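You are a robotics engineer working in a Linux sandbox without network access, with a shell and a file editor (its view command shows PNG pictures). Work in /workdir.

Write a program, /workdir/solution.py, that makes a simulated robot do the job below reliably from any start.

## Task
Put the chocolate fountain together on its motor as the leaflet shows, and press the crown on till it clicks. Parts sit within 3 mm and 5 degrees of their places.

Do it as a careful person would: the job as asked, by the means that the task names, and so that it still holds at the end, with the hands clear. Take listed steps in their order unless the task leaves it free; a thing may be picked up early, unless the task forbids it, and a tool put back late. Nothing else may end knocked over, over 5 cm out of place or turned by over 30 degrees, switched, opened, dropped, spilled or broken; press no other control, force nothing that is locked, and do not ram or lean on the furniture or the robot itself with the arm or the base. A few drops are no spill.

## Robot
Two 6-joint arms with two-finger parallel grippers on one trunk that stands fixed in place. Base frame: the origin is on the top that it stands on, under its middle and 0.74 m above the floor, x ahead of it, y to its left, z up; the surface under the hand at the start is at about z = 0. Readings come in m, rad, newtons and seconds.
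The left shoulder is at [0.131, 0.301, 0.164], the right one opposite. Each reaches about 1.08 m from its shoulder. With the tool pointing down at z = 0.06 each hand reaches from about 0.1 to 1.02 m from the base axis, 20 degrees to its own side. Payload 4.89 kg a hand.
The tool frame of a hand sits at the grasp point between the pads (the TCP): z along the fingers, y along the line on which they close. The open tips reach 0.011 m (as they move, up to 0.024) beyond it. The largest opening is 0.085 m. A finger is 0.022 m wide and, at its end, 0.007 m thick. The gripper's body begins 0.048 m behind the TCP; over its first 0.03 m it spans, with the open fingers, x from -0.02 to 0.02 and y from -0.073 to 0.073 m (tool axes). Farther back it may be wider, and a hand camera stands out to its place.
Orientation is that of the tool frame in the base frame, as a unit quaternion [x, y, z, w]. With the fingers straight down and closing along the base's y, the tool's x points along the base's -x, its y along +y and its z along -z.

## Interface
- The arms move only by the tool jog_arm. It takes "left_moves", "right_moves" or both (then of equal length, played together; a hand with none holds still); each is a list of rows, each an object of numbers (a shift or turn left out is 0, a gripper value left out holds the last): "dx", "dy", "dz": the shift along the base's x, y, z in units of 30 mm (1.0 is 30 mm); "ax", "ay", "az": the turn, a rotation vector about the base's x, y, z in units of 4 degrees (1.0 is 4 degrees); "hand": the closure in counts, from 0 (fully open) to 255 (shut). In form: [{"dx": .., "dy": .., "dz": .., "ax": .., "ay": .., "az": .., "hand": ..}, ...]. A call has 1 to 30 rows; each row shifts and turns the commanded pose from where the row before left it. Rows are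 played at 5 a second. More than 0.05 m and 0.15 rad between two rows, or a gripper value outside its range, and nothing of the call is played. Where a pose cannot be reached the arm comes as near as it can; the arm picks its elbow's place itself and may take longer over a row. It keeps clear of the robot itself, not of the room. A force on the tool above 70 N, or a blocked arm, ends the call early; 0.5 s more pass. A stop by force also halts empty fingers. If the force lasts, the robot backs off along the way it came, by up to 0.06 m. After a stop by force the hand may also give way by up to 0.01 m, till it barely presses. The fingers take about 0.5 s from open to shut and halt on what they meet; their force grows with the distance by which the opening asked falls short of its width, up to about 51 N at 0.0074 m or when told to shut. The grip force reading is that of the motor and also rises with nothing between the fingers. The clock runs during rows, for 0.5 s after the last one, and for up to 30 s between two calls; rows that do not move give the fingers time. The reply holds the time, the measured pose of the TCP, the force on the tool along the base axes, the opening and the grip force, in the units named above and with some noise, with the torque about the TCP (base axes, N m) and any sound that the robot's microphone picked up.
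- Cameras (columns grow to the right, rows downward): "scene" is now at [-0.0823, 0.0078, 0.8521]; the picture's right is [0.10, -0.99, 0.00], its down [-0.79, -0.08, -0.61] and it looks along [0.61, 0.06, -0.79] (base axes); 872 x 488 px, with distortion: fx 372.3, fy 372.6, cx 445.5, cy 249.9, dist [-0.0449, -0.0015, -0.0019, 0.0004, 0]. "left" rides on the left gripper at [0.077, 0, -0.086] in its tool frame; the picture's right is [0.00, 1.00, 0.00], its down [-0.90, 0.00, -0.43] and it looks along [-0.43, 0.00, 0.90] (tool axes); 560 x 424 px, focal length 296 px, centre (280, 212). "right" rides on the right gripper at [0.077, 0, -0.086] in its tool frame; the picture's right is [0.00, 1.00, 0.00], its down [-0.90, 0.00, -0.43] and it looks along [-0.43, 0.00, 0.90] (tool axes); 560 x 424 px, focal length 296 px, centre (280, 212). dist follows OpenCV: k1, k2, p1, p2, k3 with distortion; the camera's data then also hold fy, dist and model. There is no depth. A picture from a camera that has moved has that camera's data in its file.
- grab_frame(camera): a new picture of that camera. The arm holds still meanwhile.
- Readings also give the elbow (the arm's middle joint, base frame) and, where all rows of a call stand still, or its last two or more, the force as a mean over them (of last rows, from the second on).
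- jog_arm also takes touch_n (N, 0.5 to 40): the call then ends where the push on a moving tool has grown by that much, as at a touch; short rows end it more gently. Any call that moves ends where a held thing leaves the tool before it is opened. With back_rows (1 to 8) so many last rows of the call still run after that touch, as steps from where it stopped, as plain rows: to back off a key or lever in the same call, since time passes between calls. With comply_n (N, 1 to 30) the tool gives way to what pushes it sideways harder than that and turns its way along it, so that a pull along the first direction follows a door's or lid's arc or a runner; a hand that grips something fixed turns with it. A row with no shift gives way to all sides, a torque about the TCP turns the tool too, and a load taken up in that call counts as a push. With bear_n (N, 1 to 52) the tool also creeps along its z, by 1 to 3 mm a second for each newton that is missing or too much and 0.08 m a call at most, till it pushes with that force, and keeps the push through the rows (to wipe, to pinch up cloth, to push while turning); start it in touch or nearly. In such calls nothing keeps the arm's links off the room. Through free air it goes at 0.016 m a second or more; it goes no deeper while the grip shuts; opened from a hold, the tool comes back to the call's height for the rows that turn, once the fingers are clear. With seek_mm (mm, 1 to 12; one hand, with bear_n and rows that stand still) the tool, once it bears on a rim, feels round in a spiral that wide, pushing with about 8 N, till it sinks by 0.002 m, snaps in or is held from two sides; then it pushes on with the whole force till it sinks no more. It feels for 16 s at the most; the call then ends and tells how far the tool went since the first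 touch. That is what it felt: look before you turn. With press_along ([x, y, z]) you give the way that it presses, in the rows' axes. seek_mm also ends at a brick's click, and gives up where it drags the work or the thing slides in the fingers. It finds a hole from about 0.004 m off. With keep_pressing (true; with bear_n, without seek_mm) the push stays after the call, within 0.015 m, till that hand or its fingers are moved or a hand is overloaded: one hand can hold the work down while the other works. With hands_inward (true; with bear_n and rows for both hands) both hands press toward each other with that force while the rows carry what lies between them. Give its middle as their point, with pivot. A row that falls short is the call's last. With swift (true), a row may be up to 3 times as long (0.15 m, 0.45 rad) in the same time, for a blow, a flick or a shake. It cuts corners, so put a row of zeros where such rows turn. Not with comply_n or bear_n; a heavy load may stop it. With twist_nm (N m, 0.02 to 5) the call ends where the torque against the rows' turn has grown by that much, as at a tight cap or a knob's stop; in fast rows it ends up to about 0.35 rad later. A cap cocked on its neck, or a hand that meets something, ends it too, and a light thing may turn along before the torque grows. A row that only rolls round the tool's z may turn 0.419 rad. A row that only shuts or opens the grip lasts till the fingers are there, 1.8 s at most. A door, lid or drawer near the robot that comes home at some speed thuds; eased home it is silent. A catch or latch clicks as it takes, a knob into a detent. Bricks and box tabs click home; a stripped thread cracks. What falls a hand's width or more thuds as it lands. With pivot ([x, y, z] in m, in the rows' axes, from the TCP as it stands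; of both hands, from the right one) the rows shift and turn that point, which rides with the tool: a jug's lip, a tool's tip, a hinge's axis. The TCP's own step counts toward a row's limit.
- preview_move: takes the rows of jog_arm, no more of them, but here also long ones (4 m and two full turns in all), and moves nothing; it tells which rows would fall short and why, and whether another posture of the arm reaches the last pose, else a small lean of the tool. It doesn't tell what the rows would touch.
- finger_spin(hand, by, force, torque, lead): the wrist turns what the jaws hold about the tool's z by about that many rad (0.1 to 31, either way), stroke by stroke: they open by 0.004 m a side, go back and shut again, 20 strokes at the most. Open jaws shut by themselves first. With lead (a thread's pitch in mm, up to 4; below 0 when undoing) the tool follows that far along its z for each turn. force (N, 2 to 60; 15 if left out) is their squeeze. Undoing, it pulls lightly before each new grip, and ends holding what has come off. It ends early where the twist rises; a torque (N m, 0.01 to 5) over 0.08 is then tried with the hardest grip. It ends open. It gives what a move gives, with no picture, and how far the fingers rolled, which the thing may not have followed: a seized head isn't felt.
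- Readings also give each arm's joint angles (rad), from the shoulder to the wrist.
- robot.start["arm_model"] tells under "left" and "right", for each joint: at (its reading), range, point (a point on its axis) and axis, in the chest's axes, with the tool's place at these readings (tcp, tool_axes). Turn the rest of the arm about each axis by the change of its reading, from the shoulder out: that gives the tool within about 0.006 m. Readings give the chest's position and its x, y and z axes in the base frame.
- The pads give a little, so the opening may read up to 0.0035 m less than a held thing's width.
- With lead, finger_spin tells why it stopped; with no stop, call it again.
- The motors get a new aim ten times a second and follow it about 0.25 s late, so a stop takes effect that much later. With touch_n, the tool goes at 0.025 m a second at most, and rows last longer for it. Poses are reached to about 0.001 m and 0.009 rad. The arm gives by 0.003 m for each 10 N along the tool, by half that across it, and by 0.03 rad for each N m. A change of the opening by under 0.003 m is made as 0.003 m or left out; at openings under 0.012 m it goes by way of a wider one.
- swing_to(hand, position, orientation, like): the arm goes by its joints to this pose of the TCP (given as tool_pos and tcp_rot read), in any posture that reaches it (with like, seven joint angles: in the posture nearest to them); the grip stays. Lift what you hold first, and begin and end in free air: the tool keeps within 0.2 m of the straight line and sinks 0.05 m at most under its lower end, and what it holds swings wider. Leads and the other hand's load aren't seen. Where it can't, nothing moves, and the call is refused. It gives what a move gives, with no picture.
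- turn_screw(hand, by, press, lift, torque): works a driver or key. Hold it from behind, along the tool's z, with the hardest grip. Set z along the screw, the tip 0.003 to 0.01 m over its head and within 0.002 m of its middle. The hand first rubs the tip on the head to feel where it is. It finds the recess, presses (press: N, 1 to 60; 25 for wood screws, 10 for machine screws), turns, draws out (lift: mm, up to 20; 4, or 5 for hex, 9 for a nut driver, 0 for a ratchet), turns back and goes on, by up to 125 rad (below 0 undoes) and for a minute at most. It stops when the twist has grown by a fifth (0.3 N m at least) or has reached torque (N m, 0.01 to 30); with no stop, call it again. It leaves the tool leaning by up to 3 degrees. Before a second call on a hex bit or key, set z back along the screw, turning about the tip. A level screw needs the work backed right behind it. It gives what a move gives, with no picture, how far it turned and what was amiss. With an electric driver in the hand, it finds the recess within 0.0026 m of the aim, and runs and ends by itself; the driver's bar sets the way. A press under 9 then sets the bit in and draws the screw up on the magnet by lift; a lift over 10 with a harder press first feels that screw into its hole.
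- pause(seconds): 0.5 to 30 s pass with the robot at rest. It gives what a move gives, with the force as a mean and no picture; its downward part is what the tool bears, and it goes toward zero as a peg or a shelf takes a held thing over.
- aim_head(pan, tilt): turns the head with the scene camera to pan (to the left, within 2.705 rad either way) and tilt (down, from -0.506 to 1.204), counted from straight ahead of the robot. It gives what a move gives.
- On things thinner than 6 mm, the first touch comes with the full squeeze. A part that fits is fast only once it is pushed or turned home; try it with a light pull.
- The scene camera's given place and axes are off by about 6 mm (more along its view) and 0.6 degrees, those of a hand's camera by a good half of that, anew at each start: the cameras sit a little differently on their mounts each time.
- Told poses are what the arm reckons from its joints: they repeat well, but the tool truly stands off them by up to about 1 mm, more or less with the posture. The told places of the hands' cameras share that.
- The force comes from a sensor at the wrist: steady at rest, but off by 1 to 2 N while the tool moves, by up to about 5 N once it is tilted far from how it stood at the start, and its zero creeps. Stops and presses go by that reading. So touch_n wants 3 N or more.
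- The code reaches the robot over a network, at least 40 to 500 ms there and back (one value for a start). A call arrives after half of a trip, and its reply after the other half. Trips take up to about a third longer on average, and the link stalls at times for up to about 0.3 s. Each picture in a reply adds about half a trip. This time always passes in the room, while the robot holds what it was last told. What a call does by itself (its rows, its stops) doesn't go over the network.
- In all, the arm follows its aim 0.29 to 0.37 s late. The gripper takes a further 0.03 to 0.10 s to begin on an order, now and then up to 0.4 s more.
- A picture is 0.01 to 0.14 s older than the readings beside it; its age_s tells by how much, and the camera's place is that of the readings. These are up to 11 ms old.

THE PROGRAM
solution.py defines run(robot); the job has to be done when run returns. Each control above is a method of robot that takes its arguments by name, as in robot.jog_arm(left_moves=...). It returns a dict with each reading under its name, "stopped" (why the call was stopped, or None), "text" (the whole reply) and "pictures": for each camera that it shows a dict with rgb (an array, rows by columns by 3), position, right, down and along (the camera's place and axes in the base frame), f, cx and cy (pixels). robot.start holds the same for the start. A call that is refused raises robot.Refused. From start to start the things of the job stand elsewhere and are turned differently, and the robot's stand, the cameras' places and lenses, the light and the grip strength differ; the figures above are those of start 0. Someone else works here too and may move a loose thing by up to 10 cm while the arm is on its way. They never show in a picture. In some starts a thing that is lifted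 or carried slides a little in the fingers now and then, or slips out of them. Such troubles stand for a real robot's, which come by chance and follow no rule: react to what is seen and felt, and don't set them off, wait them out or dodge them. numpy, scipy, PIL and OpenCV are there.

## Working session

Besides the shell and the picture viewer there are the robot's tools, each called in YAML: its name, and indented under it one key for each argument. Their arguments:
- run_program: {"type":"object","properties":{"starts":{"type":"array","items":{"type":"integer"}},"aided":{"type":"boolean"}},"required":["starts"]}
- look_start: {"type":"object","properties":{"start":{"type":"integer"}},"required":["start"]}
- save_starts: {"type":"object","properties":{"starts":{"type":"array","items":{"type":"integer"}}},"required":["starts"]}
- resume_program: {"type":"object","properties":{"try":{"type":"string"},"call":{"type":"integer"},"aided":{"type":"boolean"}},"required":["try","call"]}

Start 0 reads:
time_s: 0.0
left_tool_pos: [0.5708, 0.5689, 0.3124]
left_tcp_rot: [0.0, 1.0, 0.0, 0.0]
left_force: [0.0, 0.0, 0.0]
left_moment: [0.0, 0.0, 0.0]
left_gripper_width: 0.0853
left_finger_force: 0.1
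left_joint angles: [-0.538, 0.058, 0.0, 1.6, 1.656, 1.571, -0.539]
left_elbow: [0.085, 0.427, 0.588]
right_tool_pos: [0.4747, -0.0067, 0.2954]
right_tcp_rot: [0.0, 1.0, 0.0, -0.001]
right_force: [0.0, 0.0, 0.0]
right_moment: [0.0, 0.0, 0.0]
right_gripper_width: 0.0853
right_finger_force: 0.0
right_joint angles: [0.552, 0.19, 0.0, 1.492, 1.682, 1.571, 0.552]
right_elbow: [0.1251, -0.3719, 0.581]
chest position: [0.0001, -0.0001, 0.164]
chest axes: [[1.0, 0.0, 0.0], [0.0, 1.0, 0.0], [0.0, 0.0, 1.0]]
head pan, tilt: [0.099, 0.916]
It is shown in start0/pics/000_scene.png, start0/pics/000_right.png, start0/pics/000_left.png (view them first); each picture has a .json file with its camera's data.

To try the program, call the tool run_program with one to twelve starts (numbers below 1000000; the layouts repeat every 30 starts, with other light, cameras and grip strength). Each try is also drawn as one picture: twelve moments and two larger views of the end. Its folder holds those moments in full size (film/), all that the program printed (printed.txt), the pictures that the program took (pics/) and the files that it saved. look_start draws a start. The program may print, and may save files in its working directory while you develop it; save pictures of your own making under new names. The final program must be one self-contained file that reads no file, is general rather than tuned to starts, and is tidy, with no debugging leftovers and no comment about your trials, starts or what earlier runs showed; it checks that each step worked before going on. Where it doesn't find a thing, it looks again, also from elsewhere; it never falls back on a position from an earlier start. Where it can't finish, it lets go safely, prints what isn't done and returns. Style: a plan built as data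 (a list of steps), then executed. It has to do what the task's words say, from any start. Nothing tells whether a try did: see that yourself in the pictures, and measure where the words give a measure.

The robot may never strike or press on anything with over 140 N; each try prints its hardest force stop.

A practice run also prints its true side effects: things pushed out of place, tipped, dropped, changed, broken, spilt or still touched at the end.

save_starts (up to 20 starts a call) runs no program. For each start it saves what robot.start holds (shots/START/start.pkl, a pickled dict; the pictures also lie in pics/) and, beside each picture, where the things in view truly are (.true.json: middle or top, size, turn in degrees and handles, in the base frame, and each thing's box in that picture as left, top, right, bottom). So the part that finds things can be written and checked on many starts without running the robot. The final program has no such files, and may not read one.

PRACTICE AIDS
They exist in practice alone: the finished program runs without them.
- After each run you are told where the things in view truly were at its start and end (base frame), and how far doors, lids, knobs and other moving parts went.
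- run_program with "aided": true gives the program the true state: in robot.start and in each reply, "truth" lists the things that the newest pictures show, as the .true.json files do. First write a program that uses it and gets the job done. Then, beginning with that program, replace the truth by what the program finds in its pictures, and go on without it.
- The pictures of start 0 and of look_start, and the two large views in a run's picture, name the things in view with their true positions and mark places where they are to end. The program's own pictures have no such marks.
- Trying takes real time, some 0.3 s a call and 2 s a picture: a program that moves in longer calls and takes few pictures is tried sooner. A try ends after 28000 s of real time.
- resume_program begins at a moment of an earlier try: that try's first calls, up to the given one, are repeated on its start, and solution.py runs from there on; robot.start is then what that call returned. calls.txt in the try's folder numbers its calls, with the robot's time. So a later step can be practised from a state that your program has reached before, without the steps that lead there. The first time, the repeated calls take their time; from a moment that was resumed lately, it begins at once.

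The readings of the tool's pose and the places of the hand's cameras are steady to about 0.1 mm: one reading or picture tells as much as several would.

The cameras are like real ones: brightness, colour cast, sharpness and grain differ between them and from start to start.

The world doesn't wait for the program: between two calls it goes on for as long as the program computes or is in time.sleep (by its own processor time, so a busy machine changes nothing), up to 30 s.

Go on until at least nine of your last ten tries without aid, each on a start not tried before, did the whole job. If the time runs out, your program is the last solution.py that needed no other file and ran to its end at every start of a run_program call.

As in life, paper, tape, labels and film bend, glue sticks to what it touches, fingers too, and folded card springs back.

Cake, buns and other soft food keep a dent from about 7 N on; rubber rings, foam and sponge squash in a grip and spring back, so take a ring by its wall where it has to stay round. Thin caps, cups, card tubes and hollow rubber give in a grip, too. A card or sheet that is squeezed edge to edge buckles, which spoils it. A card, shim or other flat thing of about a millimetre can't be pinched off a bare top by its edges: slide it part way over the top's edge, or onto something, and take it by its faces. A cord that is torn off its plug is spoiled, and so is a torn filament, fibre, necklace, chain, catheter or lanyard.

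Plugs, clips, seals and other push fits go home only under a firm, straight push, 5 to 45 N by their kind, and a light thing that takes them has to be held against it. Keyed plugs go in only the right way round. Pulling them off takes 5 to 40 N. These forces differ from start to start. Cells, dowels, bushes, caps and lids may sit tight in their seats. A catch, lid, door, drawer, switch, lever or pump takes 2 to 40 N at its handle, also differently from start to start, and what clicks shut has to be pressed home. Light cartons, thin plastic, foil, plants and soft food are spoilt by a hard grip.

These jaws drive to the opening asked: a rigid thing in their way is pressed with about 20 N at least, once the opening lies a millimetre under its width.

```bash
cd /workdir; ls -laR . | head -50; cat start0/pics/*.json; nproc; free -g; python3 -V; pip list 2>/dev/null
```

```text
.:
total 16
drwxr-xr-x  4 agent agent 4096 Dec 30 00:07 .
drwxr-xr-x 22 root  root  4096 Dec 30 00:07 ..
drwxr-xr-x  2 agent agent 4096 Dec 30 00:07 pics
drwxr-xr-x  3 agent agent 4096 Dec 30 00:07 start0

./pics:
total 8
drwxr-xr-x 2 agent agent 4096 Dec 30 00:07 .
drwxr-xr-x 4 agent agent 4096 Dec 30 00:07 ..

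./start0:
total 12
drwxr-xr-x 3 agent agent 4096 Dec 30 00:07 .
drwxr-xr-x 4 agent agent 4096 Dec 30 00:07 ..
drwxr-xr-x 2 agent agent 4096 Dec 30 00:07 pics

./start0/pics:
total 1336
drwxr-xr-x 2 agent agent   4096 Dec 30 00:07 .
drwxr-xr-x 3 agent agent   4096 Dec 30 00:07 ..
-rw-r--r-- 1 agent agent    194 Jan  1  1970 000_left.json
-rw-r--r-- 1 agent agent 388290 Jan  1  1970 000_left.png
-rw-r--r-- 1 agent agent    196 Jan  1  1970 000_right.json
-rw-r--r-- 1 agent agent 317821 Jan  1  1970 000_right.png
-rw-r--r-- 1 agent agent    278 Jan  1  1970 000_scene.json
-rw-r--r-- 1 agent agent 635234 Jan  1  1970 000_scene.png
{"position": [0.4942, 0.5679, 0.398], "right": [0.0014, 1.0, 0.0006], "down": [0.9027, -0.0015, 0.4303], "along": [0.4303, -0.0001, -0.9027], "f": 295.5, "cx": 280.0, "cy": 212.0, "age_s": 0.11}{"position": [0.3979, -0.0073, 0.3811], "right": [0.0007, 1.0, 0.0011], "down": [0.9032, -0.0011, 0.4293], "along": [0.4293, 0.0007, -0.9032], "f": 295.5, "cx": 280.0, "cy": 212.0, "age_s": 0.107}{"position": [-0.0823, 0.0078, 0.8521], "right": [0.1001, -0.995, 0.0], "down": [-0.7898, -0.0795, -0.6081], "along": [0.6051, 0.0609, -0.7938], "f": 372.3, "cx": 445.5, "cy": 249.9, "fy": 372.6, "dist": [-0.0449, -0.0015, -0.0019, 0.0004, 0], "model": "radial", "age_s": 0.103}2
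               total        used        free      shared  buff/cache   available
Mem:               3           0           3           0           0           3
Swap:              0           0           0
Python 3.13.15
```

View /workdir/start0/pics/000_scene.png

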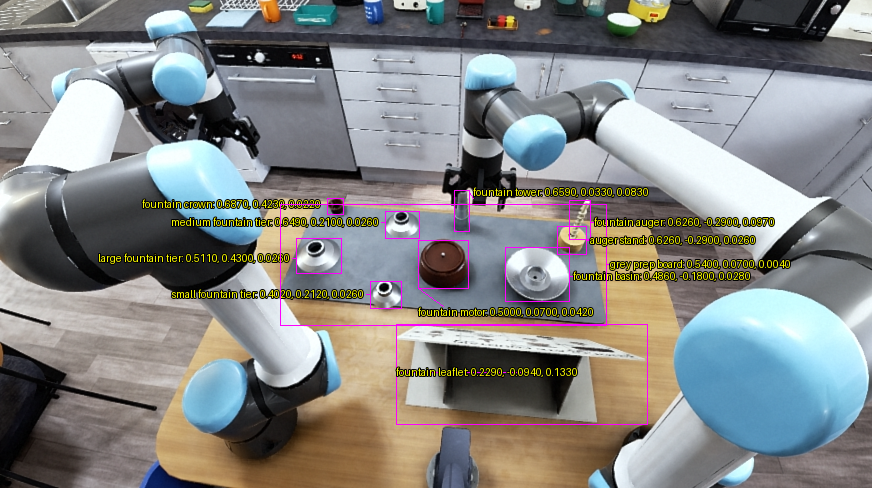

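View /workdir/start0/pics/000_right.png

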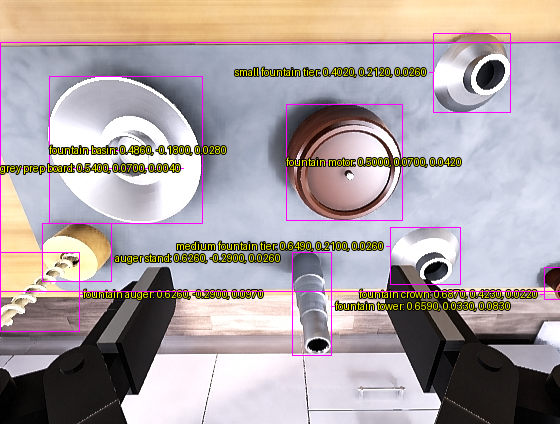

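View /workdir/start0/pics/000_left.png

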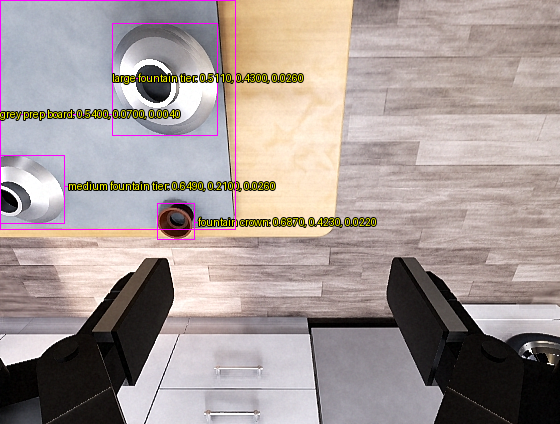

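save_starts:
  starts: [0,1,2,3,4,5,6,7,8,9,10,11,12,13,14,15,16,17,18,19]

```text
shots/0: start.pkl, pics/000_scene.true.json, pics/000_right.true.json, pics/000_left.true.json
shots/1: start.pkl, pics/000_scene.true.json, pics/000_right.true.json, pics/000_left.true.json
shots/2: start.pkl, pics/000_scene.true.json, pics/000_right.true.json, pics/000_left.true.json
shots/3: start.pkl, pics/000_scene.true.json, pics/000_right.true.json, pics/000_left.true.json
shots/4: start.pkl, pics/000_scene.true.json, pics/000_right.true.json, pics/000_left.true.json
shots/5: start.pkl, pics/000_scene.true.json, pics/000_right.true.json, pics/000_left.true.json
shots/6: start.pkl, pics/000_scene.true.json, pics/000_right.true.json, pics/000_left.true.json
shots/7: start.pkl, pics/000_scene.true.json, pics/000_right.true.json, pics/000_left.true.json
shots/8: start.pkl, pics/000_scene.true.json, pics/000_right.true.json, pics/000_left.true.json
shots/9: start.pkl, pics/000_scene.true.json, pics/000_right.true.json, pics/000_left.true.json
shots/10: start.pkl, pics/000_scene.true.json, pics/000_right.true.json, pics/000_left.true.json
shots/11: start.pkl, pics/000_scene.true.json, pics/000_right.true.json, pics/000_left.true.json
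shots/12: start.pkl, pics/000_scene.true.json, pics/000_right.true.json, pics/000_left.true.json
shots/13: start.pkl, pics/000_scene.true.json, pics/000_right.true.json, pics/000_left.true.json
shots/14: start.pkl, pics/000_scene.true.json, pics/000_right.true.json, pics/000_left.true.json
shots/15: start.pkl, pics/000_scene.true.json, pics/000_right.true.json, pics/000_left.true.json
shots/16: start.pkl, pics/000_scene.true.json, pics/000_right.true.json, pics/000_left.true.json
shots/17: start.pkl, pics/000_scene.true.json, pics/000_right.true.json, pics/000_left.true.json
shots/18: start.pkl, pics/000_scene.true.json, pics/000_right.true.json, pics/000_left.true.json
shots/19: start.pkl, pics/000_scene.true.json, pics/000_right.true.json, pics/000_left.true.json
```

look_start:
  start: 1

```text
time_s: 0.0
left_tool_pos: [0.5222, 0.2033, 0.2953]
left_tcp_rot: [0.001, 1.0, 0.0, 0.0]
left_force: [0.0, 0.0, 0.0]
left_moment: [0.0, 0.0, 0.0]
left_gripper_width: 0.0851
left_finger_force: 0.1
left_joint angles: [0.173, 0.01, 0.0, 1.693, 1.702, 1.571, 0.171]
left_elbow: [0.0629, 0.412, 0.5893]
right_tool_pos: [0.571, -0.1872, 0.3262]
right_tcp_rot: [0.0, 1.0, 0.0, 0.0]
right_force: [0.0, 0.0, 0.0]
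right_moment: [0.0, 0.0, 0.0]
right_gripper_width: 0.0851
right_finger_force: 0.0
right_joint angles: [0.187, 0.126, 0.0, 1.489, 1.614, 1.571, 0.187]
right_elbow: [0.111, -0.4029, 0.5862]
chest position: [0.0003, 0.0001, 0.164]
chest axes: [[1.0, 0.0, 0.0], [0.0, 1.0, 0.0], [0.0, 0.0, 1.0]]
head pan, tilt: [-0.009, 0.922]
pictures: runs/002_start1/pics/000_scene.png, runs/002_start1/pics/000_right.png, runs/002_start1/pics/000_left.png
```

```bash
cd /workdir; ls shots/0 shots/0/pics; for c in scene right left; do cat shots/0/pics/000_$c.true.json; echo; done; python3 -c "
import pickle
d=pickle.load(open('shots/0/start.pkl','rb'))
for k,v in d.items():
    if k!='pictures': print(k,':',v)
for k,v in d['pictures'].items(): print(k,{a:(b if a!='rgb' else b.shape) for a,b in v.items()})
"; python3 -c "import cv2,scipy,numpy,PIL; print(cv2.__version__,scipy.__version__,numpy.__version__,PIL.__version__)"
```

```text
shots/0:
pics
start.pkl

shots/0/pics:
000_left.json
000_left.png
000_left.true.json
000_right.json
000_right.png
000_right.true.json
000_scene.json
000_scene.png
000_scene.true.json
{"time_s": 0.0, "things": [{"name": "fountain motor", "centre": [0.5, 0.07, 0.042], "size": [0.136, 0.136, 0.068], "yaw": 90.0, "tilt": 0, "foot_top_z": [0.008, 0.076], "box": [418, 240, 468, 288]}, {"name": "fountain basin", "centre": [0.486, -0.18, 0.028], "size": [0.168, 0.168, 0.04], "yaw": 90.0, "tilt": 0, "foot_top_z": [0.008, 0.048], "box": [505, 247, 569, 301]}, {"name": "fountain tower", "centre": [0.659, 0.033, 0.083], "size": [0.043, 0.043, 0.15], "yaw": 93.0, "tilt": 0, "foot_top_z": [0.008, 0.158], "box": [454, 190, 469, 231]}, {"name": "fountain auger", "centre": [0.626, -0.29, 0.097], "size": [0.019, 0.019, 0.17], "yaw": 90.0, "tilt": 0, "foot_top_z": [0.012, 0.182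], "box": [569, 200, 590, 239]}, {"name": "large fountain tier", "centre": [0.511, 0.43, 0.026], "size": [0.124, 0.124, 0.036], "yaw": 73.0, "tilt": 0, "foot_top_z": [0.008, 0.044], "box": [296, 238, 341, 273]}, {"name": "medium fountain tier", "centre": [0.649, 0.21, 0.026], "size": [0.102, 0.102, 0.036], "yaw": 168.0, "tilt": 0, "foot_top_z": [0.008, 0.044], "box": [385, 211, 419, 238]}, {"name": "small fountain tier", "centre": [0.402, 0.212, 0.026], "size": [0.082, 0.082, 0.036], "yaw": 66.0, "tilt": 0, "foot_top_z": [0.008, 0.044], "box": [370, 281, 401, 308]}, {"name": "fountain crown", "centre": [0.687, 0.423, 0.022], "size": [0.048, 0.048, 0.028], "yaw": -119.0, "tilt": 0, "foot_top_z": [0.008, 0.036], "box": [327, 198, 343, 214]}, {"name": "grey prep board", "centre": [0.54, 0.07, 0.004], "size": [0.86, 0.34, 0.008], "yaw": 90.0, "tilt": 0, "foot_top_z": [0.0, 0.008], "box": [280, 204, 606, 325]}, {"name": "fountain leaflet", "centre": [0.229, -0.094, 0.133], "size": [0.42, 0.193, 0.265], "yaw": 90.0, "tilt": 0, "foot_top_z": [0.0, 0.265], "box": [396, 324, 647, 424]}, {"name": "auger stand", "centre": [0.626, -0.29, 0.026], "size": [0.072, 0.072, 0.036], "yaw": 90.0, "tilt": 0, "foot_top_z": [0.008, 0.044], "box": [557, 226, 586, 254]}]}
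{"time_s": 0.0, "things": [{"name": "fountain motor", "centre": [0.5, 0.07, 0.042], "size": [0.136, 0.136, 0.068], "yaw": 90.0, "tilt": 0, "foot_top_z": [0.008, 0.076], "box": [286, 104, 402, 220]}, {"name": "fountain basin", "centre": [0.486, -0.18, 0.028], "size": [0.168, 0.168, 0.04], "yaw": 90.0, "tilt": 0, "foot_top_z": [0.008, 0.048], "box": [49, 76, 202, 223]}, {"name": "fountain tower", "centre": [0.659, 0.033, 0.083], "size": [0.043, 0.043, 0.15], "yaw": 93.0, "tilt": 0, "foot_top_z": [0.008, 0.158], "box": [292, 252, 331, 355]}, {"name": "fountain auger", "centre": [0.626, -0.29, 0.097], "size": [0.019, 0.019, 0.17], "yaw": 90.0, "tilt": 0, "foot_top_z": [0.012, 0.182], "box": [0, 252, 79, 331]}, {"name": "large fountain tier", "centre": [0.511, 0.43, 0.026], "size": [0.124, 0.124, 0.036], "yaw": 73.0, "tilt": 0, "foot_top_z": [0.008, 0.044]}, {"name": "medium fountain tier", "centre": [0.649, 0.21, 0.026], "size": [0.102, 0.102, 0.036], "yaw": 168.0, "tilt": 0, "foot_top_z": [0.008, 0.044], "box": [390, 227, 460, 284]}, {"name": "small fountain tier", "centre": [0.402, 0.212, 0.026], "size": [0.082, 0.082, 0.036], "yaw": 66.0, "tilt": 0, "foot_top_z": [0.008, 0.044], "box": [433, 33, 510, 112]}, {"name": "fountain crown", "centre": [0.687, 0.423, 0.022], "size": [0.048, 0.048, 0.028], "yaw": -119.0, "tilt": 0, "foot_top_z": [0.008, 0.036], "box": [544, 267, 560, 299]}, {"name": "grey prep board", "centre": [0.54, 0.07, 0.004], "size": [0.86, 0.34, 0.008], "yaw": 90.0, "tilt": 0, "foot_top_z": [0.0, 0.008], "box": [0, 42, 560, 291]}, {"name": "fountain leaflet", "centre": [0.229, -0.094, 0.133], "size": [0.42, 0.193, 0.265], "yaw": 90.0, "tilt": 0, "foot_top_z": [0.0, 0.265]}, {"name": "auger stand", "centre": [0.626, -0.29, 0.026], "size": [0.072, 0.072, 0.036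], "yaw": 90.0, "tilt": 0, "foot_top_z": [0.008, 0.044], "box": [42, 223, 111, 281]}]}
{"time_s": 0.0, "things": [{"name": "fountain motor", "centre": [0.5, 0.07, 0.042], "size": [0.136, 0.136, 0.068], "yaw": 90.0, "tilt": 0, "foot_top_z": [0.008, 0.076]}, {"name": "fountain basin", "centre": [0.486, -0.18, 0.028], "size": [0.168, 0.168, 0.04], "yaw": 90.0, "tilt": 0, "foot_top_z": [0.008, 0.048]}, {"name": "fountain tower", "centre": [0.659, 0.033, 0.083], "size": [0.043, 0.043, 0.15], "yaw": 93.0, "tilt": 0, "foot_top_z": [0.008, 0.158]}, {"name": "fountain auger", "centre": [0.626, -0.29, 0.097], "size": [0.019, 0.019, 0.17], "yaw": 90.0, "tilt": 0, "foot_top_z": [0.012, 0.182]}, {"name": "large fountain tier", "centre": [0.511, 0.43, 0.026], "size": [0.124, 0.124, 0.036], "yaw": 73.0, "tilt": 0, "foot_top_z": [0.008, 0.044], "box": [112, 23, 217, 135]}, {"name": "medium fountain tier", "centre": [0.649, 0.21, 0.026], "size": [0.102, 0.102, 0.036], "yaw": 168.0, "tilt": 0, "foot_top_z": [0.008, 0.044], "box": [0, 155, 64, 223]}, {"name": "small fountain tier", "centre": [0.402, 0.212, 0.026], "size": [0.082, 0.082, 0.036], "yaw": 66.0, "tilt": 0, "foot_top_z": [0.008, 0.044]}, {"name": "fountain crown", "centre": [0.687, 0.423, 0.022], "size": [0.048, 0.048, 0.028], "yaw": -119.0, "tilt": 0, "foot_top_z": [0.008, 0.036], "box": [157, 203, 194, 239]}, {"name": "grey prep board", "centre": [0.54, 0.07, 0.004], "size": [0.86, 0.34, 0.008], "yaw": 90.0, "tilt": 0, "foot_top_z": [0.0, 0.008], "box": [0, 0, 235, 229]}, {"name": "fountain leaflet", "centre": [0.229, -0.094, 0.133], "size": [0.42, 0.193, 0.265], "yaw": 90.0, "tilt": 0, "foot_top_z": [0.0, 0.265]}, {"name": "auger stand", "centre": [0.626, -0.29, 0.026], "size": [0.072, 0.072, 0.036], "yaw": 90.0, "tilt": 0, "foot_top_z":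 [0.008, 0.044]}]}
stopped : None
text : time_s: 0.0
left_tool_pos: [0.5708, 0.5689, 0.3124]
left_tcp_rot: [0.0, 1.0, 0.0, 0.0]
left_force: [0.0, 0.0, 0.0]
left_moment: [0.0, 0.0, 0.0]
left_gripper_width: 0.0853
left_finger_force: 0.1
left_joint angles: [-0.538, 0.058, 0.0, 1.6, 1.656, 1.571, -0.539]
left_elbow: [0.085, 0.427, 0.588]
right_tool_pos: [0.4747, -0.0067, 0.2954]
right_tcp_rot: [0.0, 1.0, 0.0, -0.001]
right_force: [0.0, 0.0, 0.0]
right_moment: [0.0, 0.0, 0.0]
right_gripper_width: 0.0853
right_finger_force: 0.0
right_joint angles: [0.552, 0.19, 0.0, 1.492, 1.682, 1.571, 0.552]
right_elbow: [0.1251, -0.3719, 0.581]
chest position: [0.0001, -0.0001, 0.164]
chest axes: [[1.0, 0.0, 0.0], [0.0, 1.0, 0.0], [0.0, 0.0, 1.0]]
head pan, tilt: [0.099, 0.916]
time_s : 0.0
left_tool_pos : [0.5708, 0.5689, 0.3124]
left_tcp_rot : [0.0, 1.0, 0.0, 0.0]
left_force : [0.0, 0.0, 0.0]
left_moment : [0.0, 0.0, 0.0]
left_gripper_width : 0.0853
left_finger_force : 0.1
left_joint angles : [-0.538, 0.058, 0.0, 1.6, 1.656, 1.571, -0.539]
left_elbow : [0.085, 0.427, 0.588]
right_tool_pos : [0.4747, -0.0067, 0.2954]
right_tcp_rot : [0.0, 1.0, 0.0, -0.001]
right_force : [0.0, 0.0, 0.0]
right_moment : [0.0, 0.0, 0.0]
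right_gripper_width : 0.0853
right_finger_force : 0.0
right_joint angles : [0.552, 0.19, 0.0, 1.492, 1.682, 1.571, 0.552]
right_elbow : [0.1251, -0.3719, 0.581]
chest position : [0.0001, -0.0001, 0.164]
chest axes : [[1.0, 0.0, 0.0], [0.0, 1.0, 0.0], [0.0, 0.0, 1.0]]
head pan, tilt : [0.099, 0.916]
arm_model : {'left': {'at': [-0.53826, 0.05742, 0.0, 1.59977, 1.65684, 1.57062, -0.53861], 'range': [[-2.96706, 2.96706], [-1.65806, 1.95477], [0.0, 0.0], [0.03491, 2.86234], [-1.15192, 4.76475], [-2.96706, 2.96706], [-3.05433, 3.05433]], 'point': [[0.06, 0.42, 0.0], [0.1307, 0.3015, 0.0], [0.1307, 0.3015, 0.0], [0.0846, 0.4265, 0.4243], [0.4199, 0.6267, 0.3905], [0.485, 0.5176, 0.3905], [0.5708, 0.5689, 0.2904]], 'axis': [[0.0, 0.0, -1.0], [-0.5126, 0.8586, 0.0], [0.0, 0.0, 0.0], [-0.5126, 0.8586, 0.0], [0.5126, -0.8586, 0.0], [0.8586, 0.5126, -0.0004], [0.0002, 0.0004, 1.0]], 'slides': [False, False, False, False, False, False, False], 'tcp': [0.5708, 0.5688, 0.1484], 'tool_axes': [[-1.0, 0.0003, 0.0002], [0.0003, 1.0, -0.0004], [-0.0002, -0.0004, -1.0]]}, 'right': {'at': [0.5524, 0.19076, 0.0, 1.49226, 1.6818, 1.56992, 0.55205], 'range': [[-2.96706, 2.96706], [-1.65806, 1.95477], [0.0, 0.0], [0.03491, 2.86234], [-1.15192, 4.76475], [-2.96706, 2.96706], [-3.05433, 3.05433]], 'point': [[0.06, -0.42, 0.0], [-0.0124, -0.3025, 0.0], [-0.0124, -0.3025, 0.0], [0.1249, -0.3718, 0.4173], [0.4565, -0.1674, 0.3735], [0.3899, -0.0593, 0.3735], [0.4749, -0.0068, 0.2733]], 'axis': [[0.0, 0.0, 1.0], [-0.5247, 0.8513, 0.0], [0.0, 0.0, 0.0], [-0.5247, 0.8513, 0.0], [0.5247, -0.8513, 0.0], [-0.8513, -0.5247, 0.0011], [-0.0014, 0.0001, -1.0]], 'slides': [False, False, False, False, False, False, False], 'tcp': [0.4747, -0.0068, 0.1313], 'tool_axes': [[-1.0, -0.0003, 0.0014], [-0.0003, 1.0, 0.0001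], [-0.0014, 0.0001, -1.0]]}}
scene {'position': array([-0.0823,  0.0078,  0.8521]), 'right': array([ 0.1001, -0.995 ,  0.    ]), 'down': array([-0.7898, -0.0795, -0.6081]), 'along': array([ 0.6051,  0.0609, -0.7938]), 'f': 372.3, 'cx': 445.5, 'cy': 249.9, 'fy': 372.6, 'dist': array([-0.0449, -0.0015, -0.0019,  0.0004,  0.    ]), 'model': 'radial', 'age_s': 0.103, 'rgb': (488, 872, 3)}
right {'position': array([ 0.3979, -0.0073,  0.3811]), 'right': array([7.0e-04, 1.0e+00, 1.1e-03]), 'down': array([ 0.9032, -0.0011,  0.4293]), 'along': array([ 4.293e-01,  7.000e-04, -9.032e-01]), 'f': 295.5, 'cx': 280.0, 'cy': 212.0, 'age_s': 0.107, 'rgb': (424, 560, 3)}
left {'position': array([0.4942, 0.5679, 0.398 ]), 'right': array([1.4e-03, 1.0e+00, 6.0e-04]), 'down': array([ 0.9027, -0.0015,  0.4303]), 'along': array([ 4.303e-01, -1.000e-04, -9.027e-01]), 'f': 295.5, 'cx': 280.0, 'cy': 212.0, 'age_s': 0.11, 'rgb': (424, 560, 3)}
4.12.0 1.16.1 2.3.5 12.3.0
```

save_starts:
  starts: [20,21,22,23,24,25,26,27,28,29,30,31,32,33,34,35,36,37,38,39]

```text
shots/20: start.pkl, pics/000_scene.true.json, pics/000_right.true.json, pics/000_left.true.json
shots/21: start.pkl, pics/000_scene.true.json, pics/000_right.true.json, pics/000_left.true.json
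shots/22: start.pkl, pics/000_scene.true.json, pics/000_right.true.json, pics/000_left.true.json
shots/23: start.pkl, pics/000_scene.true.json, pics/000_right.true.json, pics/000_left.true.json
shots/24: start.pkl, pics/000_scene.true.json, pics/000_right.true.json, pics/000_left.true.json
shots/25: start.pkl, pics/000_scene.true.json, pics/000_right.true.json, pics/000_left.true.json
shots/26: start.pkl, pics/000_scene.true.json, pics/000_right.true.json, pics/000_left.true.json
shots/27: start.pkl, pics/000_scene.true.json, pics/000_right.true.json, pics/000_left.true.json
shots/28: start.pkl, pics/000_scene.true.json, pics/000_right.true.json, pics/000_left.true.json
shots/29: start.pkl, pics/000_scene.true.json, pics/000_right.true.json, pics/000_left.true.json
shots/30: start.pkl, pics/000_scene.true.json, pics/000_right.true.json, pics/000_left.true.json
shots/31: start.pkl, pics/000_scene.true.json, pics/000_right.true.json, pics/000_left.true.json
shots/32: start.pkl, pics/000_scene.true.json, pics/000_right.true.json, pics/000_left.true.json
shots/33: start.pkl, pics/000_scene.true.json, pics/000_right.true.json, pics/000_left.true.json
shots/34: start.pkl, pics/000_scene.true.json, pics/000_right.true.json, pics/000_left.true.json
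shots/35: start.pkl, pics/000_scene.true.json, pics/000_right.true.json, pics/000_left.true.json
shots/36: start.pkl, pics/000_scene.true.json, pics/000_right.true.json, pics/000_left.true.json
shots/37: start.pkl, pics/000_scene.true.json, pics/000_right.true.json, pics/000_left.true.json
shots/38: start.pkl, pics/000_scene.true.json, pics/000_right.true.json, pics/000_left.true.json
shots/39: start.pkl, pics/000_scene.true.json, pics/000_right.true.json, pics/000_left.true.json
```

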